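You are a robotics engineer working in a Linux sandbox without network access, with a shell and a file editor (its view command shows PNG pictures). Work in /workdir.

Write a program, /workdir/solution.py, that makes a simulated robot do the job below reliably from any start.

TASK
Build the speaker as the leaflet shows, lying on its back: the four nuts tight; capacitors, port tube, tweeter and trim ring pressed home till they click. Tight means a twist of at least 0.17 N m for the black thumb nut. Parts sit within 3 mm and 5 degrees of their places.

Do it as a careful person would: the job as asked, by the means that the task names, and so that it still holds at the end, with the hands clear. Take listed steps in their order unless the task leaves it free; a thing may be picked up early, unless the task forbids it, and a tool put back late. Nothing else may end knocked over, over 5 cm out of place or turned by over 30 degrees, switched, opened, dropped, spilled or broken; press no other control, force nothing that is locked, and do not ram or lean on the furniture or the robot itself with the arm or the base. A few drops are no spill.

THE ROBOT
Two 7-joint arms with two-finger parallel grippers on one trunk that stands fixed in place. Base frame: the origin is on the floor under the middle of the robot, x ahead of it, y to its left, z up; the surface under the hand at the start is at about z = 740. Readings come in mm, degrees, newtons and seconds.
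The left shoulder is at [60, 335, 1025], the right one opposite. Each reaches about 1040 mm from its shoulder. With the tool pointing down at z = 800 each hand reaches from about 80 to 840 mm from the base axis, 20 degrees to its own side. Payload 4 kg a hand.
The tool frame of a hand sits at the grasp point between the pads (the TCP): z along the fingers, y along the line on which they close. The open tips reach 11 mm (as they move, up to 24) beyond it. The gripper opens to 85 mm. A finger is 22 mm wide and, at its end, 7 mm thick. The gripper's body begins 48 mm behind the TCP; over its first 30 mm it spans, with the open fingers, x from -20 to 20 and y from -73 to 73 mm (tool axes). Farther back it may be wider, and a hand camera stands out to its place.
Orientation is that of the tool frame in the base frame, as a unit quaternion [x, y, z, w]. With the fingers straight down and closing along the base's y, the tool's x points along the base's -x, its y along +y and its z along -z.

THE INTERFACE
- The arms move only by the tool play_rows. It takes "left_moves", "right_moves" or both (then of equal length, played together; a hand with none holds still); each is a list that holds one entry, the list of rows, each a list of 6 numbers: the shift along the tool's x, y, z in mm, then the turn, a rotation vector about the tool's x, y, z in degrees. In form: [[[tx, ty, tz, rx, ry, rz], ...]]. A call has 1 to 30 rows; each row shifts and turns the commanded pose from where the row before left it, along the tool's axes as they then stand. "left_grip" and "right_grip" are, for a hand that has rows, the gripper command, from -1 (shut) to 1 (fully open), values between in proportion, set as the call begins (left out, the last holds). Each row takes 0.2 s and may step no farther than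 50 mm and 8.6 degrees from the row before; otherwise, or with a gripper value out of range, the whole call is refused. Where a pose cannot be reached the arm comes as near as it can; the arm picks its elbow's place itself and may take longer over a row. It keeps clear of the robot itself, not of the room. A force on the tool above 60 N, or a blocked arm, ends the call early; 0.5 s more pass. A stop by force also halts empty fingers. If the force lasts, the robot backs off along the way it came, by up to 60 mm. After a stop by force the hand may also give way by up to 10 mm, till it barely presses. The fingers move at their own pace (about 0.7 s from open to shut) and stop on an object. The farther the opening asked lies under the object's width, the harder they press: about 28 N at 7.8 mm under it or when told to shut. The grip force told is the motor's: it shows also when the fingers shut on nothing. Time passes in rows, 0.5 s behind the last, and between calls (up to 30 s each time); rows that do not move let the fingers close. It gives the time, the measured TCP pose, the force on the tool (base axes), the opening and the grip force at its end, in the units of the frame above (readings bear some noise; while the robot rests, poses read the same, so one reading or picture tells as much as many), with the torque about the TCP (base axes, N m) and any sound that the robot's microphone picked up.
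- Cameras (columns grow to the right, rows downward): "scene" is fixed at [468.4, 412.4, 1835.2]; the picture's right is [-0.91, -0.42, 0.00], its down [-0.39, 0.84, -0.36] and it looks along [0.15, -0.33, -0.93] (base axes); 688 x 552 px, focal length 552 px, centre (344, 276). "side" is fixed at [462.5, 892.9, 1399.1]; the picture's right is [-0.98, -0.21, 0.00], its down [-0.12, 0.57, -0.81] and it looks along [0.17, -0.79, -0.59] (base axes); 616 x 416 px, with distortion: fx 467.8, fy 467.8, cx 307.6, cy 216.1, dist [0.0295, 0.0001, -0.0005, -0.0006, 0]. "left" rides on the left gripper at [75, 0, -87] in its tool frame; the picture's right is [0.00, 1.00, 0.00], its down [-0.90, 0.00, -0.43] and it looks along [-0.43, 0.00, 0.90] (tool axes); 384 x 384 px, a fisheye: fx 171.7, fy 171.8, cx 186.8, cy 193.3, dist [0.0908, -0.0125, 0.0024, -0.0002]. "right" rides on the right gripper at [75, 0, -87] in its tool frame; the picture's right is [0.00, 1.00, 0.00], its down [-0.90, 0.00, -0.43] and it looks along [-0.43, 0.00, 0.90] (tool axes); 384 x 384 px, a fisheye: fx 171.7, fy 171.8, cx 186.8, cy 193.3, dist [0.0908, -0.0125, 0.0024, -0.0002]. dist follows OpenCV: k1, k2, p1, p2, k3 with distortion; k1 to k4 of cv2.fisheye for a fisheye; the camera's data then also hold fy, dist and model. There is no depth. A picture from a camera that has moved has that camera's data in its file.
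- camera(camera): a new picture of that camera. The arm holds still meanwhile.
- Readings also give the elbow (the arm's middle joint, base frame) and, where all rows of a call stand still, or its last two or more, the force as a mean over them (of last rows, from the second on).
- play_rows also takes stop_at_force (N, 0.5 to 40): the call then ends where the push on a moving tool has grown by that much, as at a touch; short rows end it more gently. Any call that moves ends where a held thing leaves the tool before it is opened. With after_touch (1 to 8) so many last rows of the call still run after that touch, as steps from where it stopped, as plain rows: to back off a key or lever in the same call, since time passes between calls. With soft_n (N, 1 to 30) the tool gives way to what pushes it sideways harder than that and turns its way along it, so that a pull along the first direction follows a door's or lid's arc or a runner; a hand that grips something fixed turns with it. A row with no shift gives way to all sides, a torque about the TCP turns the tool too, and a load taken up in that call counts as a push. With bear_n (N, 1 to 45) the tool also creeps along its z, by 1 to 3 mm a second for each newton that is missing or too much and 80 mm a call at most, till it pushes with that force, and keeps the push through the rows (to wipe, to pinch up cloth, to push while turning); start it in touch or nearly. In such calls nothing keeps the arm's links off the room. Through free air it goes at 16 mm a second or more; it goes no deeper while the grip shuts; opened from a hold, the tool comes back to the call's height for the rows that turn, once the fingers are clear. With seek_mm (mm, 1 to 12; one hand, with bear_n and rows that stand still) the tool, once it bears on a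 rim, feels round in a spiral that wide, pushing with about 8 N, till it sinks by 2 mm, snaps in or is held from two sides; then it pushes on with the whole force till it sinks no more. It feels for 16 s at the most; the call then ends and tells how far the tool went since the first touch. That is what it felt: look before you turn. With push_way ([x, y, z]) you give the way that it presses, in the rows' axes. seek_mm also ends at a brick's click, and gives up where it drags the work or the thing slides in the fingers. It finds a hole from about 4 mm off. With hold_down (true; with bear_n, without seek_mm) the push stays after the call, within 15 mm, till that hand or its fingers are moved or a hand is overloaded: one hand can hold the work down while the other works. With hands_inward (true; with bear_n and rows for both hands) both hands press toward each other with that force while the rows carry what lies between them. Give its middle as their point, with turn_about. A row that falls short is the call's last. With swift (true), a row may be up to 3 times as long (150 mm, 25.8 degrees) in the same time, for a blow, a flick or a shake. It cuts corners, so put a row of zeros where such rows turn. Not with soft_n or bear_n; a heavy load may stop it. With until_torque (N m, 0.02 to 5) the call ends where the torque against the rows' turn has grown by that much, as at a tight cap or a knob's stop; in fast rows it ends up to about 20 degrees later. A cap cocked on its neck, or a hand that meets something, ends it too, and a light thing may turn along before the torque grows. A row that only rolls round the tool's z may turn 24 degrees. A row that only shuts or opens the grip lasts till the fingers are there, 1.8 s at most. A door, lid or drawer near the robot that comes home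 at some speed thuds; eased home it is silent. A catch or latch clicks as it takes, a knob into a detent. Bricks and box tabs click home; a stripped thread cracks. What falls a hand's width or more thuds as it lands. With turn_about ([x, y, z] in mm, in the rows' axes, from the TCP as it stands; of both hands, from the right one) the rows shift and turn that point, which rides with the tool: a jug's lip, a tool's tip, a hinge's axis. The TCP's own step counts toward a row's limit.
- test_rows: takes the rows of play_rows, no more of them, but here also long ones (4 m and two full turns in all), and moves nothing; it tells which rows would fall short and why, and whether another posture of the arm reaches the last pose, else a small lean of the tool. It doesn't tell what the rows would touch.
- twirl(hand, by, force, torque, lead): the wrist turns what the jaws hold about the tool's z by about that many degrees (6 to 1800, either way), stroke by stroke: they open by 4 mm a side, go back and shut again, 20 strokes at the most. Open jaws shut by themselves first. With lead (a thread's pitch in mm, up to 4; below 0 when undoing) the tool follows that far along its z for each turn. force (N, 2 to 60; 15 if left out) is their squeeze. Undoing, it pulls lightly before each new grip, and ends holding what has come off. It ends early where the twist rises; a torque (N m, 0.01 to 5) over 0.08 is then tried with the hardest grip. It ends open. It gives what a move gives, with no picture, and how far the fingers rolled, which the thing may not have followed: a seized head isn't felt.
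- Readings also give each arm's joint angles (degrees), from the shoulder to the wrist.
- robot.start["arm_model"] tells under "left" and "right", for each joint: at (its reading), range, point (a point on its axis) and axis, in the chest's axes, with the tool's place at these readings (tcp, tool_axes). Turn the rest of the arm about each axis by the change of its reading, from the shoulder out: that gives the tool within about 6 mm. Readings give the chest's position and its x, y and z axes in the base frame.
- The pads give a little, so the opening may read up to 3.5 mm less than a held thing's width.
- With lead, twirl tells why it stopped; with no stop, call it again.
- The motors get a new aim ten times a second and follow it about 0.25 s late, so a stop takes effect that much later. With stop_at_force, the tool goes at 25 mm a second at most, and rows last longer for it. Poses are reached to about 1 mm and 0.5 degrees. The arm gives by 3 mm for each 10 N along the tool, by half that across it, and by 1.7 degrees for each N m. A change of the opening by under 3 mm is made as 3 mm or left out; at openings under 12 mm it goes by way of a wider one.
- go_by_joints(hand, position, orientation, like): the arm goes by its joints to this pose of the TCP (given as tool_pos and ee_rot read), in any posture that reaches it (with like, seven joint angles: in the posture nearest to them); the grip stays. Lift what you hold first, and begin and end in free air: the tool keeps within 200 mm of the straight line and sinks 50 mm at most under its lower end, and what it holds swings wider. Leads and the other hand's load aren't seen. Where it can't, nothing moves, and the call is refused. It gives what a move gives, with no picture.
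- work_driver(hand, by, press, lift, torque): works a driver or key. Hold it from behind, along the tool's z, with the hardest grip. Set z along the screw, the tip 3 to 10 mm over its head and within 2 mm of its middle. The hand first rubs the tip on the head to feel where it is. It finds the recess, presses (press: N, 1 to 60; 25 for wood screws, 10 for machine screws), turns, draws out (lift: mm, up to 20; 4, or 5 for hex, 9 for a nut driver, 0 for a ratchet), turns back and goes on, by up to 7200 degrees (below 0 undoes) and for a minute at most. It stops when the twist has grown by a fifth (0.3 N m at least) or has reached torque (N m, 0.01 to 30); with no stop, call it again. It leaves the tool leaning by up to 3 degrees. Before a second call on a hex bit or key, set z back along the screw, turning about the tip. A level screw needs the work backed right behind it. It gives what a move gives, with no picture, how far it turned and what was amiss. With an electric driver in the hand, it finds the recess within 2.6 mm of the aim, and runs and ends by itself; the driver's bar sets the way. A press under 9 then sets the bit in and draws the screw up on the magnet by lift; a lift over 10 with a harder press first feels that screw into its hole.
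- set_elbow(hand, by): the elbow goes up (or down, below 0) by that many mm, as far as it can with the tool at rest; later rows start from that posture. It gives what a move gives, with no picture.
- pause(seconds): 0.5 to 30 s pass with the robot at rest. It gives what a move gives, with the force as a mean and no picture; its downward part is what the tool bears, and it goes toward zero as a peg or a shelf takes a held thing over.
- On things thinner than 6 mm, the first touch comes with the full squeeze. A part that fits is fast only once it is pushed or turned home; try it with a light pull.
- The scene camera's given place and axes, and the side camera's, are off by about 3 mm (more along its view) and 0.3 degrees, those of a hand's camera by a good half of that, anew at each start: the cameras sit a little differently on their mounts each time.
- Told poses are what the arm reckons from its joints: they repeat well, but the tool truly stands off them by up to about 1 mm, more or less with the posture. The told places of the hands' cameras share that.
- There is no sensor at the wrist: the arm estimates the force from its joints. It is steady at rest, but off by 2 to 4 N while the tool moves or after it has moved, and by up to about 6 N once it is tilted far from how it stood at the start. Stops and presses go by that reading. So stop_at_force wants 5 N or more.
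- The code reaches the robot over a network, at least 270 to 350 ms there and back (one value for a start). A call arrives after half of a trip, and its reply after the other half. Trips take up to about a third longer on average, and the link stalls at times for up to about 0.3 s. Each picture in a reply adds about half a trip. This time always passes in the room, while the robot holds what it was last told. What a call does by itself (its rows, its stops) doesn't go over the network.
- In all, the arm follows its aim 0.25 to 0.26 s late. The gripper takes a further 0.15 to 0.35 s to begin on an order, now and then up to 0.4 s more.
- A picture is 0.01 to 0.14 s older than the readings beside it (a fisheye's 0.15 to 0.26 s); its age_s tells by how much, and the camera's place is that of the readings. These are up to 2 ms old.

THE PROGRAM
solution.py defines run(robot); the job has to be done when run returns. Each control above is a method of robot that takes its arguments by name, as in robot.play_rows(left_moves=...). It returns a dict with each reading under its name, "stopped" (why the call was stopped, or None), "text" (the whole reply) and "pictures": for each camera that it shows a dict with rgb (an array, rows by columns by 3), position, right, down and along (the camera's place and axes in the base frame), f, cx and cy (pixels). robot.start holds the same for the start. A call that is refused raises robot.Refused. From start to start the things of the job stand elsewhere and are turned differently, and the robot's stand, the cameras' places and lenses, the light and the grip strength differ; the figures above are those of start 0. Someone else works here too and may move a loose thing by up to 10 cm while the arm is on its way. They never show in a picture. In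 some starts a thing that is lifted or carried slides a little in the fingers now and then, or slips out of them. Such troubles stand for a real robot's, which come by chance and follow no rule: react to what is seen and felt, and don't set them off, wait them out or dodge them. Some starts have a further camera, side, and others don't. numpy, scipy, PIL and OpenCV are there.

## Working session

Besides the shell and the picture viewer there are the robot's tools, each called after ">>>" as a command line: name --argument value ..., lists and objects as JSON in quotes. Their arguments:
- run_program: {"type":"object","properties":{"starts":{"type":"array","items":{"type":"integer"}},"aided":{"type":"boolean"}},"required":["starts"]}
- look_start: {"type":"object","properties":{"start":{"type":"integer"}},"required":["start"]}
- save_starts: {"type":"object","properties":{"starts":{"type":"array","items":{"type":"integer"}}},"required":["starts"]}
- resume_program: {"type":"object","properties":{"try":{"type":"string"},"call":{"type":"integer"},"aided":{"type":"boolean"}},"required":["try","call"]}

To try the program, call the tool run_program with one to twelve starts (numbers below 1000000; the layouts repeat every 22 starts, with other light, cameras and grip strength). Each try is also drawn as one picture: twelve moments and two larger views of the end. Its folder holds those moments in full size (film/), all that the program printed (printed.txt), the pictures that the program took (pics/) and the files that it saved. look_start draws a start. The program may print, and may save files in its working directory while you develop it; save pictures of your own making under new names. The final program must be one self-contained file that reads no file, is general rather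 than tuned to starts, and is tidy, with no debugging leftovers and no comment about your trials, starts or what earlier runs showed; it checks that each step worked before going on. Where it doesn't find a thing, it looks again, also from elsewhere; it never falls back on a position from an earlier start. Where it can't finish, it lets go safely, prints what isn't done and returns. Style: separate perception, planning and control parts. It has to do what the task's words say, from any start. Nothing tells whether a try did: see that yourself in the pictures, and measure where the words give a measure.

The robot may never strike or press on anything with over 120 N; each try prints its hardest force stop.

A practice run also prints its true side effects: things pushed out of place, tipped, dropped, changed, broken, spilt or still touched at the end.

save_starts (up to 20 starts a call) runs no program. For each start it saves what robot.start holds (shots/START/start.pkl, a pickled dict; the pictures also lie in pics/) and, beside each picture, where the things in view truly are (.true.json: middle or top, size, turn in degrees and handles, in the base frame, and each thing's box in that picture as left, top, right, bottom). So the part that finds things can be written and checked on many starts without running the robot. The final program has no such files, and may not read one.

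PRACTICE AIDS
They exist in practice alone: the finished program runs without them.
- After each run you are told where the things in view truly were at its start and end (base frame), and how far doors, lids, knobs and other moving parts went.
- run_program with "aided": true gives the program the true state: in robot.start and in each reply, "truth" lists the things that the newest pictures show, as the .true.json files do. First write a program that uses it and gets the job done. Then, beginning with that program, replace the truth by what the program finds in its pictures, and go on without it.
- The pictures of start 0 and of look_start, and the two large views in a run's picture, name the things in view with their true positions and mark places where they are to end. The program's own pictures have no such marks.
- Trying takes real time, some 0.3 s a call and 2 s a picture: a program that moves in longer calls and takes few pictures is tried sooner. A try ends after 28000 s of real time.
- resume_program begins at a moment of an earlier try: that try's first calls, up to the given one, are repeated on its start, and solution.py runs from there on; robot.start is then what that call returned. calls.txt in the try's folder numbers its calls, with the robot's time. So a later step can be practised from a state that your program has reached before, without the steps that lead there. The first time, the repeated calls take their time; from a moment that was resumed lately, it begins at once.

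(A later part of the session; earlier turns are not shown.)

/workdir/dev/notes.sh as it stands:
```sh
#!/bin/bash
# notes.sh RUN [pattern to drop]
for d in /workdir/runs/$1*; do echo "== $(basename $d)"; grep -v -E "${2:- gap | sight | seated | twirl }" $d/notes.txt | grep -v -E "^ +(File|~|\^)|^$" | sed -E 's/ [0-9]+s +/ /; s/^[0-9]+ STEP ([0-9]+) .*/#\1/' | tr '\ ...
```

>>> run_program --starts '[13,17,19,20,21,36]' --aided true

```text
start 13: the program ran to its end; ended at 855 s after 338 calls; force stops 0; side effects: sp dowel0 on the floor; picture: runs/015_start13/film.png
truly, at the start (base frame, mm): speaker cabinet middle [615.0, 44.0, 787.0], turned -103.0 degrees; crossover board middle [729.0, -192.0, 750.0], turned -92.0 degrees; copper coil middle [658.0, -297.0, 748.0], turned -113.0 degrees; damping pad middle [628.0, -175.0, 752.0], turned -90.0 degrees; damping pad middle [595.0, -277.0, 752.0], turned -88.0 degrees; cross brace middle [660.0, -403.0, 755.0], turned -94.0 degrees; dowel middle [529.0, -158.0, 759.0], turned -83.0 degrees; dowel middle [534.0, -197.0, 759.0], turned -83.0 degrees; dowel middle [539.0, -237.0, 759.0], turned -83.0 degrees; dowel middle [543.0, -277.0, 759.0], turned -83.0 degrees; speaker baffle middle [642.0, 352.0, 760.0], turned -94.0 degrees; woofer middle [805.0, 207.0, 773.0], turned -96.0 degrees; yellow capacitor middle [783.0, -322.0, 752.0], turned -59.0 degrees; yellow capacitor middle [793.0, -284.0, 752.0], turned -96.0 degrees; black thumb nut middle [526.0, 440.0, 747.0], turned -90.0 degrees; black thumb nut middle [525.0, 386.0, 747.0], turned -90.0 degrees
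truly, at the end (base frame, mm): speaker cabinet middle [615.0, 44.0, 787.0], turned -103.0 degrees; crossover board middle [603.0, -14.0, 763.0], turned -103.0 degrees; copper coil middle [608.0, 7.0, 764.0], turned -51.0 degrees; damping pad middle [601.0, 102.0, 761.0], turned -103.0 degrees; damping pad middle [653.0, 90.0, 761.0], turned 77.0 degrees; cross brace middle [614.0, 41.0, 795.0], turned -103.0 degrees; dowel middle [265.0, -202.0, 4.0], turned -81.0 degrees; dowel middle [533.0, -197.0, 759.0], turned -83.0 degrees; dowel middle [538.0, -237.0, 759.0], turned -83.0 degrees; dowel middle [543.0, -277.0, 759.0], turned -83.0 degrees; speaker baffle middle [642.0, 352.0, 760.0], turned -94.0 degrees; woofer middle [805.0, 207.0, 773.0], turned -96.0 degrees; yellow capacitor middle [579.0, -17.0, 768.0], turned -70.0 degrees; yellow capacitor middle [622.0, -27.0, 768.0], turned 177.0 degrees; black thumb nut middle [526.0, 440.0, 747.0], turned -90.0 degrees; black thumb nut middle [525.0, 386.0, 747.0], turned -90.0 degrees

start 17: the program ran to its end; ended at 869 s after 348 calls; force stops 0; side effects: none; picture: runs/015_start17/film.png
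truly, at the start (base frame, mm): speaker cabinet middle [615.0, 53.0, 787.0], turned -102.0 degrees; crossover board middle [668.0, -187.0, 750.0], turned -94.0 degrees; copper coil middle [647.0, -309.0, 748.0], turned -88.0 degrees; damping pad middle [595.0, -160.0, 752.0], turned -87.0 degrees; damping pad middle [595.0, -270.0, 752.0], turned -92.0 degrees; cross brace middle [626.0, -356.0, 755.0], turned -89.0 degrees; dowel middle [538.0, -220.0, 759.0], turned -97.0 degrees; dowel middle [533.0, -260.0, 759.0], turned -97.0 degrees; dowel middle [529.0, -300.0, 759.0], turned -97.0 degrees; speaker baffle middle [652.0, 371.0, 760.0], turned -90.0 degrees; woofer middle [823.0, 266.0, 773.0], turned -120.0 degrees; yellow capacitor middle [779.0, -282.0, 752.0], turned -50.0 degrees; yellow capacitor middle [658.0, -395.0, 752.0], turned -82.0 degrees; black thumb nut middle [532.0, 468.0, 747.0], turned -72.0 degrees; black thumb nut middle [539.0, 387.0, 747.0], turned -111.0 degrees; black thumb nut middle [528.0, 339.0, 747.0], turned -118.0 degrees
truly, at the end (base frame, mm): speaker cabinet middle [619.0, 52.0, 787.0], turned -101.0 degrees; crossover board middle [609.0, -7.0, 763.0], turned -100.0 degrees; copper coil middle [647.0, -309.0, 748.0], turned -88.0 degrees; damping pad middle [595.0, -160.0, 752.0], turned -87.0 degrees; damping pad middle [595.0, -270.0, 752.0], turned -92.0 degrees; cross brace middle [626.0, -356.0, 755.0], turned -89.0 degrees; dowel middle [543.0, -180.0, 759.0], turned -97.0 degrees; dowel middle [538.0, -220.0, 759.0], turned -97.0 degrees; dowel middle [533.0, -260.0, 759.0], turned -97.0 degrees; dowel middle [529.0, -300.0, 759.0], turned -97.0 degrees; speaker baffle middle [652.0, 371.0, 760.0], turned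 -90.0 degrees; woofer middle [823.0, 266.0, 773.0], turned -120.0 degrees; yellow capacitor middle [629.0, -19.0, 768.0], turned 63.0 degrees; yellow capacitor middle [742.0, -273.0, 748.0], turned -36.0 degrees; black thumb nut middle [532.0, 468.0, 747.0], turned -72.0 degrees; black thumb nut middle [539.0, 387.0, 747.0], turned -111.0 degrees

start 19: the program ran to its end; ended at 2512 s after 1021 calls; force stops 0; side effects: none; picture: runs/015_start19/film.png
truly, at the start (base frame, mm): speaker cabinet middle [648.0, 44.0, 787.0], turned -93.0 degrees; crossover board middle [669.0, -177.0, 750.0], turned -87.0 degrees; copper coil middle [649.0, -285.0, 748.0], turned -101.0 degrees; damping pad middle [588.0, -154.0, 752.0], turned -86.0 degrees; damping pad middle [594.0, -276.0, 752.0], turned -91.0 degrees; cross brace middle [695.0, -408.0, 755.0], turned -89.0 degrees; dowel middle [538.0, -144.0, 759.0], turned -91.0 degrees; dowel middle [537.0, -184.0, 759.0], turned -91.0 degrees; dowel middle [537.0, -224.0, 759.0], turned -91.0 degrees; dowel middle [536.0, -264.0, 759.0], turned -91.0 degrees; speaker baffle middle [642.0, 382.0, 760.0], turned -87.0 degrees; woofer middle [849.0, 218.0, 773.0], turned -77.0 degrees; yellow capacitor middle [792.0, -277.0, 752.0], turned -75.0 degrees; yellow capacitor middle [757.0, -323.0, 752.0], turned -95.0 degrees; black thumb nut middle [526.0, 436.0, 747.0], turned -93.0 degrees; black thumb nut middle [522.0, 383.0, 747.0], turned -103.0 degrees
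truly, at the end (base frame, mm): speaker cabinet middle [646.0, 44.0, 787.0], turned -94.0 degrees; crossover board middle [643.0, -16.0, 763.0], turned -93.0 degrees; copper coil middle [644.0, 5.0, 764.0], turned -18.0 degrees; damping pad middle [623.0, 101.0, 761.0], turned -94.0 degrees; damping pad middle [678.0, 95.0, 761.0], turned -95.0 degrees; cross brace middle [646.0, 40.0, 795.0], turned -94.0 degrees; dowel middle [723.0, 113.0, 810.0], turned -22.0 degrees; dowel middle [578.0, 124.0, 810.0], turned 36.0 degrees; dowel middle [714.0, -11.0, 810.0], turned -108.0 degrees; dowel middle [570.0, -1.0, 810.0], turned -111.0 degrees; speaker baffle middle [646.0, 43.0, 821.0], turned -94.0 degrees; woofer middle [650.0, 97.0, 815.0], turned -94.0 degrees; yellow capacitor middle [664.0, -25.0, 768.0], turned -125.0 degrees; yellow capacitor middle [620.0, -23.0, 768.0], turned -69.0 degrees; black thumb nut middle [717.0, 152.0, 840.0], turned 146.0 degrees; black thumb nut middle [591.0, 161.0, 840.0], turned -79.0 degrees

start 20: the program ran to its end; ended at 2034 s after 834 calls; force stops 0; side effects: none; picture: runs/015_start20/film.png
truly, at the start (base frame, mm): speaker cabinet middle [654.0, 27.0, 787.0], turned -88.0 degrees; crossover board middle [710.0, -180.0, 750.0], turned -115.0 degrees; copper coil middle [673.0, -273.0, 748.0], turned -78.0 degrees; damping pad middle [598.0, -172.0, 752.0], turned -74.0 degrees; damping pad middle [614.0, -268.0, 752.0], turned -90.0 degrees; cross brace middle [594.0, -397.0, 755.0], turned -60.0 degrees; dowel middle [537.0, -150.0, 759.0], turned -92.0 degrees; dowel middle [536.0, -190.0, 759.0], turned -92.0 degrees; dowel middle [534.0, -230.0, 759.0], turned -92.0 degrees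; dowel middle [533.0, -270.0, 759.0], turned -92.0 degrees; speaker baffle middle [656.0, 350.0, 760.0], turned -94.0 degrees; woofer middle [821.0, 286.0, 773.0], turned -91.0 degrees; yellow capacitor middle [733.0, -306.0, 752.0], turned -80.0 degrees; yellow capacitor middle [780.0, -297.0, 752.0], turned -86.0 degrees; black thumb nut middle [522.0, 459.0, 747.0], turned -80.0 degrees; black thumb nut middle [531.0, 391.0, 747.0], turned -75.0 degrees
truly, at the end (base frame, mm): speaker cabinet middle [654.0, 26.0, 787.0], turned -87.0 degrees; crossover board middle [657.0, -34.0, 763.0], turned -88.0 degrees; copper coil middle [656.0, -11.0, 764.0], turned -1.0 degrees; damping pad middle [625.0, 81.0, 761.0], turned -87.0 degrees; damping pad middle [679.0, 82.0, 761.0], turned -87.0 degrees; cross brace middle [655.0, 23.0, 795.0], turned 92.0 degrees; dowel middle [724.0, 105.0, 810.0], turned -150.0 degrees; dowel middle [601.0, -149.0, 744.0], turned -71.0 degrees; dowel middle [537.0, -231.0, 759.0], turned -93.0 degrees; dowel middle [535.0, -271.0, 759.0], turned -93.0 degrees; speaker baffle middle [656.0, 350.0, 760.0], turned -94.0 degrees; woofer middle [821.0, 286.0, 773.0], turned -91.0 degrees; yellow capacitor middle [679.0, -41.0, 768.0], turned 51.0 degrees; yellow capacitor middle [635.0, -43.0, 768.0], turned -27.0 degrees; black thumb nut middle [522.0, 459.0, 747.0], turned -80.0 degrees; black thumb nut middle [531.0, 391.0, 747.0], turned -75.0 degrees

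start 21: the program ran to its end; ended at 1463 s after 596 calls; force stops 0; side effects: none; picture: runs/015_start21/film.png
truly, at the start (base frame, mm): speaker cabinet middle [638.0, 37.0, 787.0], turned -98.0 degrees; crossover board middle [673.0, -168.0, 750.0], turned -93.0 degrees; copper coil middle [686.0, -262.0, 748.0], turned -77.0 degrees; damping pad middle [593.0, -173.0, 752.0], turned -90.0 degrees; damping pad middle [608.0, -275.0, 752.0], turned -87.0 degrees; cross brace middle [612.0, -371.0, 755.0], turned -102.0 degrees; dowel middle [539.0, -167.0, 759.0], turned -88.0 degrees; dowel middle [540.0, -207.0, 759.0], turned -88.0 degrees; dowel middle [541.0, -247.0, 759.0], turned -88.0 degrees; dowel middle [542.0, -287.0, 759.0], turned -88.0 degrees; speaker baffle middle [643.0, 340.0, 760.0], turned -85.0 degrees; woofer middle [840.0, 274.0, 773.0], turned -83.0 degrees; yellow capacitor middle [763.0, -244.0, 752.0], turned -95.0 degrees; yellow capacitor middle [738.0, -340.0, 752.0], turned -106.0 degrees; black thumb nut middle [526.0, 440.0, 747.0], turned -90.0 degrees; black thumb nut middle [526.0, 383.0, 747.0], turned -90.0 degrees
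truly, at the end (base frame, mm): speaker cabinet middle [642.0, 38.0, 787.0], turned -97.0 degrees; crossover board middle [635.0, -21.0, 763.0], turned -97.0 degrees; copper coil middle [638.0, 2.0, 764.0], turned -22.0 degrees; damping pad middle [623.0, 97.0, 761.0], turned -97.0 degrees; damping pad middle [675.0, 89.0, 761.0], turned -97.0 degrees; cross brace middle [641.0, 35.0, 795.0], turned -97.0 degrees; dowel middle [723.0, 103.0, 810.0], turned -54.0 degrees; dowel middle [580.0, 122.0, 810.0], turned -52.0 degrees; dowel middle [707.0, -20.0, 810.0], turned -112.0 degrees; dowel middle [564.0, -2.0, 810.0], turned -102.0 degrees; speaker baffle middle [642.0, 38.0, 821.0], turned -97.0 degrees; woofer middle [840.0, 274.0, 773.0], turned -83.0 degrees; yellow capacitor middle [656.0, -32.0, 768.0], turned -70.0 degrees; yellow capacitor middle [612.0, -26.0, 768.0], turned 169.0 degrees; black thumb nut middle [548.0, 394.0, 747.0], turned 134.0 degrees; black thumb nut middle [525.0, 382.0, 747.0], turned -91.0 degrees

start 36: the program ran to its end; ended at 1962 s after 828 calls; force stops 0; side effects: none; picture: runs/015_start36/film.png
truly, at the start (base frame, mm): speaker cabinet middle [644.0, 65.0, 787.0], turned -83.0 degrees; crossover board middle [684.0, -160.0, 750.0], turned -76.0 degrees; copper coil middle [669.0, -296.0, 748.0], turned -69.0 degrees; damping pad middle [596.0, -156.0, 752.0], turned -91.0 degrees; damping pad middle [594.0, -268.0, 752.0], turned -87.0 degrees; cross brace middle [591.0, -357.0, 755.0], turned -107.0 degrees; dowel middle [530.0, -155.0, 759.0], turned -90.0 degrees; dowel middle [530.0, -195.0, 759.0], turned -90.0 degrees; dowel middle [530.0, -235.0, 759.0], turned -90.0 degrees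; dowel middle [530.0, -275.0, 759.0], turned -90.0 degrees; speaker baffle middle [650.0, 354.0, 760.0], turned -88.0 degrees; woofer middle [827.0, 225.0, 773.0], turned -117.0 degrees; yellow capacitor middle [762.0, -285.0, 752.0], turned -104.0 degrees; yellow capacitor middle [712.0, -395.0, 752.0], turned -91.0 degrees; black thumb nut middle [522.0, 427.0, 747.0], turned -103.0 degrees; black thumb nut middle [524.0, 371.0, 747.0], turned -86.0 degrees
truly, at the end (base frame, mm):
```

```bash
cd /workdir; dev/notes.sh 015 " gap | sight | seated | twirl | load | guess | examine | touch | pressed " 5000
```

```text
== 015_start13
21 calibrated 0.69;30 calibrated 0.68;#0;#1;#2;#3;76 DROP coil [ 655. -274.  781.];77 SETBACK the coil is not where it was;92 found coil 1.2 [ 655. -267.  748.] 0 was [ 655. -274.  781.];92 TRUE [([655.0, -266.0, 748.0], 0)];#4;#5;#6;146 DROP brace [ 659. -403.  818.];147 SETBACK the brace is not where it was;180 found brace 0.72 [ 658. -418.  746.] 90 was [ 659. -403.  818.];180 TRUE [([659.0, -418.0, 746.0], 90)];180 relay 2 right [ 642. -217.  804.] [50, -40];194 relay 1 right [ 655. -210.  740.] [50, -40];200 SETBACK the brace is not where it was;202 HEARD thud;235 found brace 0.73 [ 625. -228.  746.] 90 was [ 655. -210.  804.];235 TRUE [([625.0, -228.0, 746.0], 90)];235 relay 2 right [ 645. -360.  804.] [40, -50];248 relay 1 right [ 630. -360.  740.] [-20, 70];256 SETBACK the robot refused: it found no way there; nothing moved;261 relay 1 right [ 780. -235.  740.] [-20, 70];#7;296 DROP dowel [ 530. -155.  810.];297 SETBACK the dowel is not where it was;298 HEARD thud, thud;332 found dowel 0.58 [ 525. -242.  748.] 88 was [ 530. -155.  810.];332 TRUE [([538.0, -237.0, 759.0], 0)];332 SETBACK no hand can bring the dowel to its place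;333 SETBACK no hand can bring the dowel to its place;334 SETBACK no hand can bring the dowel to its place;335 SETBACK no hand can bring the dowel to its place;336 SETBACK no hand can bring the dowel to its place;336 SETBACK no hand can bring the dowel to its place;336 SETBACK no hand can bring the dowel to its place;336 SETBACK no hand can bring the dowel to its place;336 SETBACK no hand can bring the dowel to its place;336 Stopped: no hand can bring the dowel to its place. Not fitted: dowel, dowel, dowel, dowel, baffle, nut, nut, nut, nut, tweeter, port, woofer, ring;337 END real 923 cpu 134;

== 015_start17
21 calibrated 0.7;30 calibrated 0.68;#0;#1;50 DROP capacitor [ 775. -273.  805.];51 SETBACK the capacitor is not where it was;66 found capacitor 0.94 [ 774. -318.  748.] 90 was [ 775. -273.  805.];66 TRUE [([774.0, -317.0, 748.0], 90)];66 relay 1 right [ 755. -248.  748.] [0, 0];76 relay 1 right [ 705. -210.  740.] [-40, 50];82 SETBACK the robot refused: it found no way there; nothing moved;87 relay 1 right [ 755. -260.  740.] [60, -30];#2;121 DROP capacitor [ 659. -395.  812.];122 SETBACK the capacitor is not where it was;137 found capacitor 0.89 [ 692. -389.  748.] 90 was [ 659. -395.  812.];137 TRUE [([691.0, -389.0, 748.0], 90)];137 relay 1 right [ 755. -248.  748.] [0, 0];147 relay 1 right [ 705. -210.  740.] [-40, 50];153 SETBACK the robot refused: it found no way there; nothing moved;158 relay 1 right [805.  90. 740.] [-20, 70];164 SETBACK the robot refused: it found no way there; nothing moved;169 relay 1 right [855.  15. 740.] [-40, 50];175 SETBACK the robot refused: it found no way there; nothing moved;180 relay 1 right [855.  15. 740.] [-30, 60];186 SETBACK the robot refused: it found no way there; nothing moved;191 relay 1 right [ 755. -260.  740.] [50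, -40];237 SETBACK the capacitor does not click;272 SETBACK the capacitor does not click;293 SETBACK the capacitor does not click;299 SETBACK the capacitor is not where it was;314 found capacitor 0.92 [587. -11. 770.] 173 was [585. -11. 768.];314 TRUE [([585.0, -12.0, 768.0], 180)];314 relay 2 right [ 705. -210.  764.] [-3, -10];324 relay 2 right [ 755. -260.  764.] [0, 0];331 slid capacitor 0.45 0.65 [  2.6   4.2 -13.3] [-28.2  16.1  -0. ];334 relay 2 right [ 711. -220.  748.] [70, -20];340 SETBACK the capacitor is not where it was;340 Stopped: the capacitor is not where it was. Not fitted: capacitor, coil, pad, pad, brace, dowel, dowel, dowel, dowel, baffle, nut, nut, nut, nut, tweeter, port, woofer, ring;343 END real 998 cpu 112;

== 015_start19
21 calibrated 0.68;30 calibrated 0.68;#0;37 DROP board [ 667. -170.  817.];38 SETBACK the board is not where it was;53 found board 1.13 [ 671. -162.  750.] 0 was [ 667. -170.  817.];53 TRUE [([672.0, -162.0, 750.0], 0)];#1;73 DROP capacitor [ 787. -265.  813.];74 SETBACK the capacitor is not where it was;89 found capacitor 0.96 [ 714. -187.  748.] 90 was [ 787. -265.  813.];89 TRUE [([714.0, -187.0, 748.0], 90)];89 relay 1 right [ 705. -247.  748.] [0, 0];99 relay 1 right [830.  40. 740.] [-20, 70];105 SETBACK the robot refused: it found no way there; nothing moved;110 relay 1 right [830.  40. 740.] [-20, 70];116 SETBACK the robot refused: it found no way there; nothing moved;121 relay 1 right [830.  40. 740.] [-20, 70];127 SETBACK the robot refused: it found no way there; nothing moved;132 relay 1 right [830.  40. 740.] [-20, 70];138 SETBACK the robot refused: it found no way there; nothing moved;143 relay 1 right [830.  40. 740.] [-20, 70];#2;#3;192 DROP coil [ 648. -269.  794.];193 SETBACK the coil is not where it was;208 found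 coil 1.13 [ 647. -262.  748.] 0 was [ 648. -269.  794.];208 TRUE [([648.0, -263.0, 748.0], 0)];#4;229 DROP pad [ 593. -138.  800.];230 SETBACK the pad is not where it was;246 found pad 0.91 [ 593. -138.  752.] 0 was [ 593. -138.  800.];246 TRUE [([593.0, -139.0, 752.0], 0)];#5;272 DROP pad [ 596. -264.  814.];273 SETBACK the pad is not where it was;288 found pad 0.85 [ 594. -264.  752.] 0 was [ 596. -264.  814.];288 TRUE [([595.0, -264.0, 752.0], 0)];#6;315 DROP brace [ 693. -399.  823.];316 SETBACK the brace is not where it was;349 found brace 0.75 [ 695. -399.  755.] 0 was [ 693. -399.  823.];349 TRUE [([695.0, -400.0, 755.0], 0)];#7;368 DROP dowel [ 547. -126.  795.];369 SETBACK the dowel is not where it was;403 found dowel 0.68 [ 545. -126.  769.] 0 was [ 547. -126.  795.];403 TRUE [([546.0, -127.0, 769.0], 0)];#8;422 DROP dowel [ 546. -165.  823.];423 SETBACK the dowel is not where it was;457 found dowel 0.6 [ 735. -190.  744.] 90 was [ 546. -165.  823.];457 TRUE [([736.0, -190.0, 744.0], 90)];457 relay 1 right [ 730. -325.  744.] [0, 0];467 relay 1 right [ 655. -185.  770.] [-40, 50];473 SETBACK the robot refused: it found no way there; nothing moved;478 relay 1 right [ 655. -335.  770.] [50, -40];486 SLIPPED OUT;486 SETBACK the dowel is not where it was;521 found dowel 0.69 [ 721. -387.  744.] 90 was [ 731. -309.  874.];521 TRUE [([722.0, -387.0, 744.0], 90)];521 relay 1 right [ 655. -360.  740.] [-40, 50];528 SETBACK the robot refused: it found no way there; nothing moved;533 relay 1 right [ 655. -360.  770.] [-40, 50];534 SETBACK the right arm fell short;535 relay 1 right [ 705. -310.  740.] [50, -40];#9;#10;583 DROP dowel [ 540. -251.  812.];584 SETBACK the dowel is not where it was;617 found dowel 0.63 [ 539. -252.  769.] 0 was [ 540. -251.  812.];617 TRUE [([540.0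, -252.0, 769.0], 0)];#11;635 SLIPPED OUT;635 SETBACK the baffle is not where it was;650 found baffle 1.18 [639. 387. 760.] 0 was [642. 382. 792.];650 TRUE [([639.0, 386.0, 760.0], 0)];#12;669 DROP nut [529. 426. 807.];670 SETBACK the nut is not where it was;685 found nut 1.16 [527. 426. 747.] 0 was [529. 426. 807.];685 TRUE [([528.0, 425.0, 747.0], 0)];#13;703 DROP nut [526. 368. 780.];704 SETBACK the nut is not where it was;719 found nut 1.1 [522. 399. 752.] 90 was [526. 368. 780.];719 TRUE [([522.0, 399.0, 752.0], 90)];719 relay 1 left [ 655. -185.  740.] [-30, 60];729 slid nut 0.43 0.67 [ 2.7  0.2 -8.8] [-2.7  9.7 -0.2];732 relay 0 right [ 605. -135.  740.] [0, 0];#14;764 DROP nut [533. 268. 801.];765 SETBACK the nut is not where it was;780 found nut 1.12 [532. 267. 747.] 0 was [533. 268. 801.];780 TRUE [([591.0, 161.0, 840.0], 0)];#15;791 relay 0 right [ 630. -135.  740.] [10, 10];799 slid nut 0.41 0.64 [ 0.  -0.9 -9.3] [12.1 -3.4 -0. ];809 DROP nut [ 632. -114.  797.];810 SETBACK the nut is not where it was;825 found nut 1.08 [ 632. -114.  747.] 0 was [ 632. -114.  797.];825 TRUE [([591.0, 161.0, 840.0], 0)];#16;852 SLIPPED OUT;#17;859 DROP port [871. 405. 835.];860 SETBACK the port is not where it was;875 found port 1.23 [863. 471. 759.] 82 was [871. 405. 835.];875 TRUE [];875 relay 1 left [805. 313. 754.] [23, 20];885 relay 1 left [780. 315. 740.] [-32, 50];891 SETBACK the robot refused: it found no way there; nothing moved;896 relay 1 left [780. 440. 740.] [-32, 50];902 SETBACK the robot refused: it found no way there; nothing moved;907 relay 1 left [830. 390. 740.] [32, -50];#18;945 DROP woofer [836. 205. 842.];946 SETBACK the woofer is not where it was;961 found woofer 1.15 [808. 250. 775.] 1 was [836. 205. 842.];961 TRUE [([808.0, 250.0, 773.0], 0)];#19;980 DROP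 ring [ 798. -170.  793.];981 SETBACK the ring is not where it was;996 found ring 1.16 [ 795. -186.  746.] 0 was [ 798. -170.  793.];996 TRUE [];1012 The speaker is built.;1013 END real 2956 cpu 336;

== 015_start20
21 calibrated 0.72;30 calibrated 0.72;#0;37 DROP board [ 709. -177.  799.];38 SETBACK the board is not where it was;53 found board 1.04 [ 711. -159.  750.] 0 was [ 709. -177.  799.];53 TRUE [([711.0, -159.0, 750.0], 0)];#1;73 DROP capacitor [ 727. -281.  786.];74 SETBACK the capacitor is not where it was;89 found capacitor 0.91 [ 709. -296.  748.] 90 was [ 727. -281.  786.];89 TRUE [([709.0, -296.0, 748.0], 90)];89 relay 1 right [ 755. -223.  748.] [0, 0];99 relay 1 right [ 705. -185.  740.] [-40, 50];105 SETBACK the robot refused: it found no way there; nothing moved;110 relay 1 right [ 755. -235.  740.] [-40, 50];116 SETBACK the robot refused: it found no way there; nothing moved;121 relay 1 right [ 755. -235.  740.] [-40, 50];#2;155 DROP capacitor [ 776. -289.  793.];156 SETBACK the capacitor is not where it was;171 found capacitor 0.91 [ 793. -299.  748.] 90 was [ 776. -289.  793.];171 TRUE [([794.0, -299.0, 748.0], 90)];171 relay 1 right [ 755. -248.  748.] [10, 10];181 relay 1 right [ 705. -185.  740.] [-40, 50];187 SETBACK the robot refused: it found no way there; nothing moved;189 slid capacitor 0.7 0.83 [ 0.1  6.  -7. ] [-12.8  -0.2  -0. ];192 relay 1 right [ 755. -260.  740.] [-30, 60];198 SETBACK the robot refused: it found no way there; nothing moved;203 relay 1 right [ 755. -260.  740.] [-40, 50];209 SETBACK the robot refused: it found no way there; nothing moved;214 relay 1 right [ 755. -260.  740.] [-40, 50];220 SETBACK the robot refused: it found no way there; nothing moved;225 relay 1 right [ 755. -260.  740.] [60, -30];233 SETBACK the robot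 refused: it found no way there; nothing moved;235 slid capacitor 0.48 0.64 [-0.4  5.2 -6.1] [14.6 -0.5 -0.1];238 relay 1 right [ 755. -260.  740.] [-40, 50];#3;#4;#5;305 DROP pad [ 615. -265.  796.];306 SETBACK the pad is not where it was;321 found pad 0.88 [ 615. -267.  752.] 4 was [ 615. -265.  796.];321 TRUE [([615.0, -267.0, 752.0], 0)];#6;347 DROP brace [ 597. -380.  791.];348 SETBACK the brace is not where it was;381 found brace 0.72 [ 607. -396.  746.] 90 was [ 597. -380.  791.];381 TRUE [([608.0, -397.0, 746.0], 90)];381 relay 2 right [ 680. -325.  804.] [-20, 70];393 relay 1 right [ 630. -335.  740.] [-50, 40];394 SETBACK the robot refused: it found no way there; nothing moved;394 relay 1 right [ 630. -335.  740.] [50, -40];400 SETBACK the brace is not where it was;402 HEARD thud;435 found brace 0.65 [ 682. -323.  746.] 90 was [ 680. -310.  804.];435 TRUE [([682.0, -323.0, 746.0], 90)];435 relay 2 right [ 673. -248.  804.] [-40, 50];448 relay 1 right [ 680. -235.  740.] [-50, 40];454 SETBACK the brace is not where it was;455 HEARD thud, thud;470 found brace 0.85 [ 793. -187.  757.] 94 was [ 680. -235.  804.];470 TRUE [([794.0, -188.0, 757.0], 87)];470 relay 2 right [ 567. -353.  804.] [49, -50];478 SETBACK the robot refused: it found no way there; nothing moved;483 relay 2 right [ 673. -248.  804.] [49, -50];495 relay 1 right [ 680. -310.  740.] [50, -40];#7;528 DROP dowel [ 539. -147.  825.];529 SETBACK the dowel is not where it was;613 found dowel 0.46 [ 501. -191.  744.] 90 was [ 539. -147.  825.];613 TRUE [([501.0, -191.0, 744.0], 90)];613 relay 1 left [ 655. -285.  770.] [-40, 50];619 SETBACK the robot refused: it found no way there; nothing moved;624 relay 1 right [ 598. -348.  744.] [0, 0];635 relay 1 right [ 580. -360.  770.] [50, -40];#8;668 DROP dowel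 [ 547. -176.  814.];669 SETBACK the dowel is not where it was;702 found dowel 0.71 [ 595. -148.  744.] 90 was [ 547. -176.  814.];702 TRUE [([595.0, -149.0, 744.0], 90)];702 relay 1 left [ 680. -310.  770.] [-40, 50];709 SETBACK the robot refused: it found no way there; nothing moved;714 relay 1 left [ 680. -310.  770.] [50, -40];722 SETBACK the robot refused: it found no way there; nothing moved;727 relay 1 left [830.  65. 770.] [-40, 50];735 SETBACK the robot refused: it found no way there; nothing moved;740 relay 1 left [ 680. -310.  770.] [50, -40];748 SETBACK the robot refused: it found no way there; nothing moved;753 relay 1 left [ 680. -310.  770.] [50, -40];759 SETBACK the robot refused: it found no way there; nothing moved;764 relay 1 left [830.  65. 770.] [-40, 50];772 SETBACK the robot refused: it found no way there; nothing moved;777 relay 1 left [ 680. -310.  770.] [-40, 50];783 SETBACK the robot refused: it found no way there; nothing moved;788 relay 1 left [ 680. -310.  770.] [-40, 50];794 SETBACK the robot refused: it found no way there; nothing moved;799 relay 1 left [ 680. -310.  770.] [50, -40];807 SETBACK the robot refused: it found no way there; nothing moved;807 Stopped: the robot refused: it found no way there; nothing moved. Not fitted: dowel, dowel, dowel, baffle, nut, nut, nut, nut, tweeter, port, woofer, ring;815 END real 2178 cpu 258;

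== 015_start21
21 calibrated 0.7;30 calibrated 0.67;#0;37 DROP board [ 669. -151.  805.];38 SETBACK the board is not where it was;53 found board 1.03 [ 673. -150.  750.] 0 was [ 669. -151.  805.];53 TRUE [([673.0, -150.0, 750.0], 0)];#1;#2;86 DROP capacitor [ 731. -317.  786.];87 SETBACK the capacitor is not where it was;102 found capacitor 0.9 [ 717. -292.  748.] 90 was [ 731. -317.  786.];102 TRUE [([718.0, -292.0, 748.0], 90)];102 relay 1 right [ 705. -185.  740.] [-40, 50];#3;136 DROP coil [ 684. -256.  817.];137 SETBACK the coil is not where it was;152 found coil 1.17 [ 685. -256.  748.] 0 was [ 684. -256.  817.];152 TRUE [([686.0, -256.0, 748.0], 0)];#4;173 DROP pad [ 598. -149.  790.];174 SETBACK the pad is not where it was;191 found pad 0.86 [ 597. -149.  752.] 0 was [ 598. -149.  790.];191 TRUE [([597.0, -149.0, 752.0], 0)];#5;216 DROP pad [ 609. -275.  800.];217 SETBACK the pad is not where it was;232 found pad 0.84 [ 608. -276.  752.] 0 was [ 609. -275.  800.];232 TRUE [([609.0, -276.0, 752.0], 0)];#6;257 DROP brace [ 612. -360.  809.];258 SETBACK the brace is not where it was;291 found brace 0.75 [ 610. -373.  746.] 90 was [ 612. -360.  809.];291 TRUE [([611.0, -374.0, 746.0], 90)];291 relay 2 right [ 705. -300.  804.] [-20, 70];303 relay 1 right [ 655. -335.  740.] [-50, 40];311 SETBACK the robot refused: it found no way there; nothing moved;316 relay 1 right [ 705. -285.  740.] [50, -40];#7;349 DROP dowel [ 546. -154.  819.];350 SETBACK the dowel is not where it was;384 found dowel 0.58 [ 544. -155.  769.] 0 was [ 546. -154.  819.];384 TRUE [([546.0, -155.0, 769.0], 0)];#8;403 DROP dowel [ 547. -189.  796.];404 SETBACK the dowel is not where it was;438 found dowel 0.58 [ 546. -189.  769.] 0 was [ 547. -189.  796.];438 TRUE [([547.0, -189.0, 769.0], 0)];#9;456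 DROP dowel [ 548. -225.  826.];457 SETBACK the dowel is not where it was;491 found dowel 0.62 [ 545. -224.  769.] 0 was [ 548. -225.  826.];491 TRUE [([546.0, -225.0, 769.0], 0)];#10;#11;521 DROP baffle [644. 341. 816.];522 SETBACK the baffle is not where it was;537 found baffle 1.11 [645. 343. 760.] 0 was [644. 341. 816.];537 TRUE [([644.0, 342.0, 760.0], 0)];#12;559 DROP nut [530. 427. 780.];560 SETBACK the nut is not where it was;575 found nut 1.07 [548. 395. 747.] 180 was [530. 427. 780.];575 TRUE [([548.0, 394.0, 747.0], 180)];575 relay 2 right [ 649. -182.  752.] [60, -30];577 SETBACK the robot refused: it found no way there; nothing moved;577 relay 2 right [ 649. -182.  752.] [60, -30];578 SETBACK the robot refused: it found no way there; nothing moved;578 relay 2 right [ 649. -182.  752.] [60, -30];579 SETBACK the robot refused: it found no way there; nothing moved;579 relay 2 right [ 649. -182.  752.] [60, -30];580 SETBACK the robot refused: it found no way there; nothing moved;580 relay 2 right [ 649. -182.  752.] [60, -30];581 SETBACK the robot refused: it found no way there; nothing moved;581 relay 2 right [ 649. -182.  752.] [60, -30];582 SETBACK the robot refused: it found no way there; nothing moved;582 relay 2 right [ 649. -182.  752.] [60, -30];583 SETBACK the robot refused: it found no way there; nothing moved;583 relay 2 right [ 649. -182.  752.] [60, -30];584 SETBACK the robot refused: it found no way there; nothing moved;584 relay 2 right [ 649. -182.  752.] [60, -30];585 SETBACK the robot refused: it found no way there; nothing moved;585 Stopped: the robot refused: it found no way there; nothing moved. Not fitted: nut, nut, nut, nut, tweeter, port, woofer, ring;586 END real 1681 cpu 253;

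== 015_start36
21 calibrated 0.69;30 calibrated 0.7;#0;37 DROP board [ 680. -138.  796.];38 SETBACK the board is not where it was;53 found board 1.14 [ 683. -132.  750.] 0 was [ 680. -138.  796.];53 TRUE [([683.0, -132.0, 750.0], 0)];#1;73 DROP capacitor [ 755. -264.  804.];74 SETBACK the capacitor is not where it was;89 found capacitor 0.97 [ 780. -336.  748.] 90 was [ 755. -264.  804.];89 TRUE [([780.0, -336.0, 748.0], 90)];89 relay 1 right [ 705. -335.  740.] [60, -30];109 SLIPPED OUT;109 SETBACK the capacitor is not where it was;124 found capacitor 1.01 [ 694. -202.  752.] 0 was [ 687. -132.  808.];124 TRUE [([693.0, -202.0, 752.0], 0)];#2;144 DROP capacitor [ 710. -378.  798.];145 SETBACK the capacitor is not where it was;160 found capacitor 0.97 [ 685. -398.  748.] 90 was [ 710. -378.  798.];160 TRUE [([684.0, -398.0, 748.0], 90)];160 relay 1 right [ 717. -360.  748.] [0, 0];170 relay 1 right [ 705. -210.  740.] [50, -40];178 SETBACK the robot refused: it found no way there; nothing moved;183 relay 1 right [ 755. -260.  740.] [50, -40];189 SETBACK the robot refused: it found no way there; nothing moved;191 slid capacitor 0.43 0.67 [ 1.8  0.1 -0.7] [ 0.1 -7.   0.2];194 relay 1 right [ 705. -210.  740.] [50, -40];200 SETBACK the robot refused: it found no way there; nothing moved;202 slid capacitor 0.4 0.66 [ 2.3  0.2 -2.4] [-0.1 -5.4  0.1];205 relay 1 right [ 755. -260.  740.] [50, -40];211 SETBACK the robot refused: it found no way there; nothing moved;213 slid capacitor 0.41 0.67 [ 1.6  0.1 -0.1] [-0.4 -7.6 -0.1];216 relay 1 right [ 755. -260.  740.] [50, -40];222 SETBACK the robot refused: it found no way there; nothing moved;224 slid capacitor 0.33 0.51 [-1.7  0.2 -2.6] [-0.3 -2.7 -0.2];227 relay 1 right [ 705. -135.  740.] [50, -40];236 slid capacitor 0.63 0.8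 [1.3 4.3 1.8] [ 3.3 -0.8  0.1];246 slid capacitor 0.37 0.51 [0.5 0.1 3.2] [-1.   4.9 -0. ];#3;259 SLIPPED OUT;259 SETBACK the coil is not where it was;274 found coil 1.22 [ 664. -288.  748.] 0 was [ 669. -283.  786.];274 TRUE [([663.0, -289.0, 748.0], 0)];#4;295 DROP pad [ 599. -146.  783.];296 SETBACK the pad is not where it was;312 found pad 0.95 [ 601. -146.  752.] 0 was [ 599. -146.  783.];312 TRUE [([600.0, -146.0, 752.0], 0)];#5;337 DROP pad [ 595. -263.  800.];338 SETBACK the pad is not where it was;353 found pad 0.87 [ 595. -263.  752.] 0 was [ 595. -263.  800.];353 TRUE [([595.0, -263.0, 752.0], 0)];#6;378 DROP brace [ 592. -340.  796.];379 SETBACK the brace is not where it was;394 found brace 0.88 [ 588. -353.  746.] 90 was [ 592. -340.  796.];394 TRUE [([588.0, -353.0, 746.0], 90)];394 relay 2 right [ 705. -345.  804.] [-20, 70];406 relay 1 right [ 705. -310.  770.] [-40, 50];407 SETBACK the robot refused: it found no way there; nothing moved;407 relay 1 right [ 680. -160.  740.] [-50, 40];408 SETBACK the robot refused: it found no way there; nothing moved;408 relay 1 right [ 630. -335.  740.] [50, -40];409 SETBACK the robot refused: it found no way there; nothing moved;409 relay 1 right [ 680. -235.  740.] [-50, 40];410 SETBACK the robot refused: it found no way there; nothing moved;410 relay 1 right [ 630. -335.  740.] [-50, 40];411 SETBACK the robot refused: it found no way there; nothing moved;411 relay 1 right [ 755. -260.  740.] [50, -40];417 SETBACK the brace is not where it was;419 HEARD thud;434 found brace 0.83 [ 695. -351.  746.] 90 was [ 705. -360.  804.];434 TRUE [([695.0, -351.0, 746.0], 90)];434 relay 2 right [ 680. -145.  804.] [-40, 50];444 slid brace 0.12 0.67 [ 4.   0.5 -0.1] [-0.3  1.   0.4];447 relay 1 right [ 655. -185.  770.] [-40, 50];455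 SETBACK the robot refused: it found no way there; nothing moved;460 relay 1 right [ 680. -335.  770.] [-50, 40];#7;#8;#9;513 DROP dowel [ 534. -230.  805.];514 SETBACK the dowel is not where it was;531 found dowel 0.9 [ 523. -250.  758.] 90 was [ 534. -230.  805.];531 TRUE [([523.0, -250.0, 758.0], 90)];531 relay 1 right [ 655. -160.  770.] [-40, 50];#10;563 DROP dowel [ 535. -259.  826.];564 SETBACK the dowel is not where it was;597 found dowel 0.69 [ 614. -322.  744.] 90 was [ 535. -259.  826.];597 TRUE [([613.0, -322.0, 744.0], 90)];597 relay 1 right [ 705. -325.  744.] [0, 0];608 relay 1 right [ 680. -185.  740.] [-40, 50];#11;641 DROP baffle [650. 340. 809.];642 SETBACK the baffle is not where it was;657 found baffle 1.11 [652. 340. 760.] 0 was [650. 340. 809.];657 TRUE [([652.0, 340.0, 760.0], 0)];#12;668 pull [-24.  -8.];684 DROP nut [524. 424. 783.];685 SETBACK the nut is not where it was;700 found nut 1.18 [555. 440. 747.] 180 was [524. 424. 783.];700 TRUE [([555.0, 441.0, 747.0], 180)];700 relay 2 left [ 623. -160.  752.] [60, -30];708 SETBACK the robot refused: it found no way there; nothing moved;713 relay 2 left [ 623. -160.  752.] [60, -30];719 SETBACK the robot refused: it found no way there; nothing moved;724 relay 2 left [ 623. -160.  752.] [60, -30];730 SETBACK the robot refused: it found no way there; nothing moved;735 relay 2 left [ 623. -160.  752.] [60, -30];741 SET
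```

```bash
cd /workdir; grep -A14 "^19[0-9] .*relay" runs/015_start13/notes.txt | head -30; sed -n 180,204p runs/015_start13/calls.txt | cut -c1-200; echo; grep -B3 -A6 -E "^(400|454) " runs/015_start20/notes.txt;  grep -B3 -A6 -E "^(417) " runs/015_start36/notes.txt; tail -8 runs/015_start36/notes.txt; cat dev/lib.py
```

```text
194 460s   relay 1 right [ 655. -210.  740.] [50, -40]
198 475s   sight brace 0.07 [-6.2  3.1]
200 477s   sight brace 0.17 [-8.1  9.5]
200 477s SETBACK the brace is not where it was
202 480s   HEARD thud
209 493s   guess 1.67 [ 625. -228.  746.] 90
209 493s   guess 0.67 [ 732. -192.  746.] 90
209 493s   guess 0.79 [730.  -2. 755.] 0
217 517s   examine 0.73 [ 625. -228.  746.] t89 | 0.35 [ 632. -239.  755.] t0 | 0.73 [ 625. -228.  746.] t89 | 0.75 [ 625. -228.  746.] t87 |
226 548s   examine 0.12 [ 796. -205.  804.] t89 | 0.05 [ 763. -193.  746.] t89 | 0.12 [ 796. -205.  804.] t89 | 0.14 [ 795. -205.  805.] t79 |
235 577s   examine 0.12 [755.  33. 746.] t89 | 0.07 [760.  46. 804.] t89 | 0.09 [727.  -1. 755.] t0 | 0.12 [755.  33. 746.] t89 | 0.11 [721.   6. 764.] t16 |
235 577s   found brace 0.73 [ 625. -228.  746.] 90 was [ 655. -210.  804.]
235 577s   TRUE [([625.0, -228.0, 746.0], 90)]
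235 577s   relay 2 right [ 645. -360.  804.] [40, -50]
238 596s   sight brace 0.63 [0.5 0.1]
180 413.3 s camera
181 423.5 s play_rows
182 429.8 s go_by_joints
183 432.6 s play_rows
184 432.9 s camera
185 434.8 s play_rows
186 436.6 s play_rows
187 438.6 s play_rows
188 441.8 s play_rows
189 450.5 s go_by_joints
190 453.2 s play_rows
191 453.5 s camera
192 457.4 s play_rows
193 458.8 s play_rows
194 460.2 s play_rows
195 463.6 s play_rows
196 472.7 s go_by_joints
197 474.8 s play_rows
198 475.1 s camera
199 476.7 s play_rows
200 477.1 s camera
201 478.7 s play_rows
202 480.4 s play_rows
203 484.5 s go_by_joints
204 486.7 s play_rows

394 950s SETBACK the robot refused: it found no way there; nothing moved
394 950s   relay 1 right [ 630. -335.  740.] [50, -40]
398 965s   sight brace 0.09 [-1.   5.8]
400 967s   sight brace 0.11 [-1.   2.3]
400 967s SETBACK the brace is not where it was
402 971s   HEARD thud
409 985s   guess 1.69 [ 682. -322.  746.] 90
409 985s   guess 0.71 [ 822. -310.  746.] 90
409 985s   guess 0.54 [ 749. -246.  804.] 90
417 1008s   examine 0.65 [ 682. -323.  746.] t89 | 0.22 [ 672. -323.  755.] t0 | 0.65 [ 682. -323.  746.] t89 | 0.64 [ 682. -323.  746.] t92 |
426 1039s   examine 0.11 [ 781. -381.  804.] t89 | 0.00 [ 821. -307.  746.] t89 | 0.11 [ 781. -381.  804.] t89 | 0.08 [ 878. -317.  755.] t0 | 0.11 [ 783. -377.  805.] t91 |
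--
445 1099s   load brace 0.6 [ 0.3 -0.1  0.8] 44
448 1106s   relay 1 right [ 680. -235.  740.] [-50, 40]
452 1118s   sight brace 0.11 [-0.3  4.4]
454 1120s   sight brace 0.06 [3.1 5.5]
454 1120s SETBACK the brace is not where it was
455 1124s   HEARD thud, thud
462 1137s   guess 1.79 [ 794. -187.  758.] 90
462 1137s   guess 0.9 [ 795. -303.  755.] 0
462 1137s   guess 0.9 [777. -56. 755.] 0
470 1162s   examine 0.61 [ 797. -185.  758.] t89 | 0.05 [ 774. -264.  816.] t89 | 0.28 [ 790. -188.  767.] t0 | 0.61 [ 797. -185.  758.] t89 | 0.85 [ 793. -187.  757.] t94 |
470 1162s   found brace 0.85 [ 793. -187.  757.] 94 was [ 680. -235.  804.]
411 995s SETBACK the robot refused: it found no way there; nothing moved
411 995s   relay 1 right [ 755. -260.  740.] [50, -40]
415 1012s   sight brace 0.14 [-6.5 -5.9]
417 1014s   sight brace 0.19 [-4.9 -5.9]
417 1014s SETBACK the brace is not where it was
419 1018s   HEARD thud
426 1032s   guess 1.87 [ 695. -350.  746.] 90
426 1032s   guess 0.82 [ 876. -296.  755.] 0
426 1032s   guess 0.55 [ 755. -315.  804.] 90
434 1055s   examine 0.83 [ 695. -351.  746.] t89 | 0.29 [ 702. -351.  755.] t0 | 0.83 [ 695. -351.  746.] t89 | 0.88 [ 695. -351.  745.] t90 |
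434 1055s   found brace 0.83 [ 695. -351.  746.] 90 was [ 705. -360.  804.]
789 1910s   load nut 0.39 [ 0.   0.4 -0.5] 28
789 1910s   slid nut 0.39 0.6 [ 0.4  0.  -8.1] [-14.4 -24.9   0.3]
792 1916s   relay 2 left [ 623. -160.  752.] [60, -30]
796 1932s   sight nut 0.67 [-2.4  1.7]
800 1941s SETBACK the robot refused: it found no way there; nothing moved
800 1941s Stopped: the robot refused: it found no way there; nothing moved. Not fitted: nut, nut, nut, nut, tweeter, port, woofer, ring
802 1945s   load nut 0.5 [ 0.4 -0.1  0.6] 28
808 1962s END real 2107 cpu 276
import sys,glob,time
from util import save,grid,gam,pickle
for f in sorted(glob.glob('/workdir/src/[1-5]_*.py')): exec(compile(open(f).read(),f,'exec'))
np.set_printoptions(precision=2,suppress=True,linewidth=200)
NAMES={'speaker cabinet':'cabinet','crossover board':'board','copper coil':'coil','damping pad':'pad','cross brace':'brace','dowel':'dowel','speaker baffle':'baffle','woofer':'woofer','yellow capacitor':'capacitor','black thumb nut':'nut','trim ring':'ring','tweeter':'tweeter','port tube':'port'}
def mkview(l,mount=np.eye(4)):
    T=np.eye(4);T[:3,:3]=l[4];T[:3,3]=l[3]
    v=View(l[2],T,l[5],mount);v.side=l[0];v.name=l[1];return v
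def truthings(T):
    return [Thing(NAMES[t['name']],shift(*t['centre'][:2],t['foot_top_z'][0])@turn(z=t['yaw'])) for t in T if t['name'] in NAMES]
def zoom(view,things,scene,centre=None,half=None,size=400,g=.7,text='',dots=True):
    if centre is None: centre=things[0].middle
    c=view.project(np.asarray(centre,float))
    if half is None: half=1.35*np.hypot(things[0].shape.radius,things[0].shape.height/2)*172/length(centre-view.eye)+4
    s=size/2/half
    M=np.array([[s,0,size/2-s*c[0]],[0,s,size/2-s*c[1]]])
    im=gam(np.clip(cv2.warpAffine(view.rgb,M,(size,size),flags=cv2.INTER_CUBIC),0,255),g)
    fr=cv2.warpAffine(view.free,M,(size,size))>.5
    im[cv2.morphologyEx(fr.astype(np.uint8),cv2.MORPH_GRADIENT,np.ones((2,2)))>0]=(0,200,255)
    for t in [t for t in things if dots and t.kind!='stand']:
        o=Outline(t,view,scene)
        if not len(o): continue
        for u,q in zip(o.pixels@M[:,:2].T+M[:,2],o.support(o.pixels)):
            cv2.circle(im,(int(u[0]*16),int(u[1]*16)),18,(0,255,0) if q>.4 else (255,0,0),-1,cv2.LINE_AA,4)
    cv2.putText(im,text,(4,14),0,.45,(255,0,255),1,cv2.LINE_AA)
    return im
def desc(t): p=t.pose;return '%s %.1f %.1f %.1f yaw %.1f tilt %.1f'%(t.kind,*p[:3,3],azimuth(p[:,0]),angle_between(p[:3,2],UP))
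class Run:
    def __init__(s,name):
        s.name=name;s.__dict__.update(pickle.load(open('/workdir/runs/%s/log.pkl'%name,'rb')))
    def before(s,n):
        return next((e[2] for e in s.log[:n][::-1] if 'left_tool_pos' in e[2]),s.start)
    def tool(s,n,side):
        r=s.before(n);T=shift(*r[side+'_tool_pos']);T[:3,:3]=Rotation.from_quat(r[side+'_ee_rot']).as_matrix();return T
    def cams(s,a=0,b=9999): return [k+1 for k,e in enumerate(s.log) if e[0]=='camera' and a<=k+1<=b]
    def snap(s,n): return s.snaps[min(n,len(s.snaps)-1)]
    def view(s,n):
        n=s.cams(0,n)[-1];e=s.log[n-1];side=e[1]['camera']
        v=View(e[2]['pictures'][side],s.tool(n,side),s.before(n)[side+'_opening'],s.snap(max(n,32))['mounts'][side=='right']);v.side=side;v.n=n;return v
    def scene(s,n): return [Thing(k,p) for k,p in s.snap(n)['scene']]
    def truth(s,n): return next((e[2]['truth'] for e in s.log[:n][::-1] if e[2].get('truth')),[])
    def tr(s,n,kind): return ' | '.join('%s %s y%s t%s'%(kind,t['centre'],t['yaw'],t.get('tilt')) for t in s.truth(n) if NAMES.get(t['name'])==kind)
    def calls(s,a,b):
        for k in range(a,b+1):
            name,kw,r=s.log[k-1]
            if name=='camera': print(k,'camera');continue
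            side=kw.get('hand') or ('left' if 'left_moves' in kw else 'right')
            o={q.replace(side+'_',''):(round(v,2) if np.isscalar(v) and not isinstance(v,str) else v) for q,v in kw.items() if 'moves' not in q and q not in('push_way','hand')}
            print(k,side[0],name[:5],len(kw.get(side+'_moves',[[]])[0]),o,r[side+'_tool_pos'],'F',r[side+'_force'],'T',r[side+'_torque'],'w',r[side+'_opening'],'j7',r[side+'_joint angles'][6],(r.get('stopped') or '')[:60],r.get('heard') or '')
    def pic(s,n,kind=None,half=None,size=400,dots=True,g=.7):
        v=s.view(n);sc=s.scene(v.n);tip=apply(v.tool,[0,0,30])
        if kind is None: return zoom(v,sc,sc,v.eye+v.pose[:3,2]*100,half or 192,size,g,'%s %d'%(s.name,v.n),dots)
        t=min((t for t in sc if t.kind==kind),key=lambda t:length(t.middle-tip))
        return zoom(v,[t],sc,None,half,size,g,'%s %d m%.2f'%(s.name,v.n,match(t,[v],sc)),dots)
```

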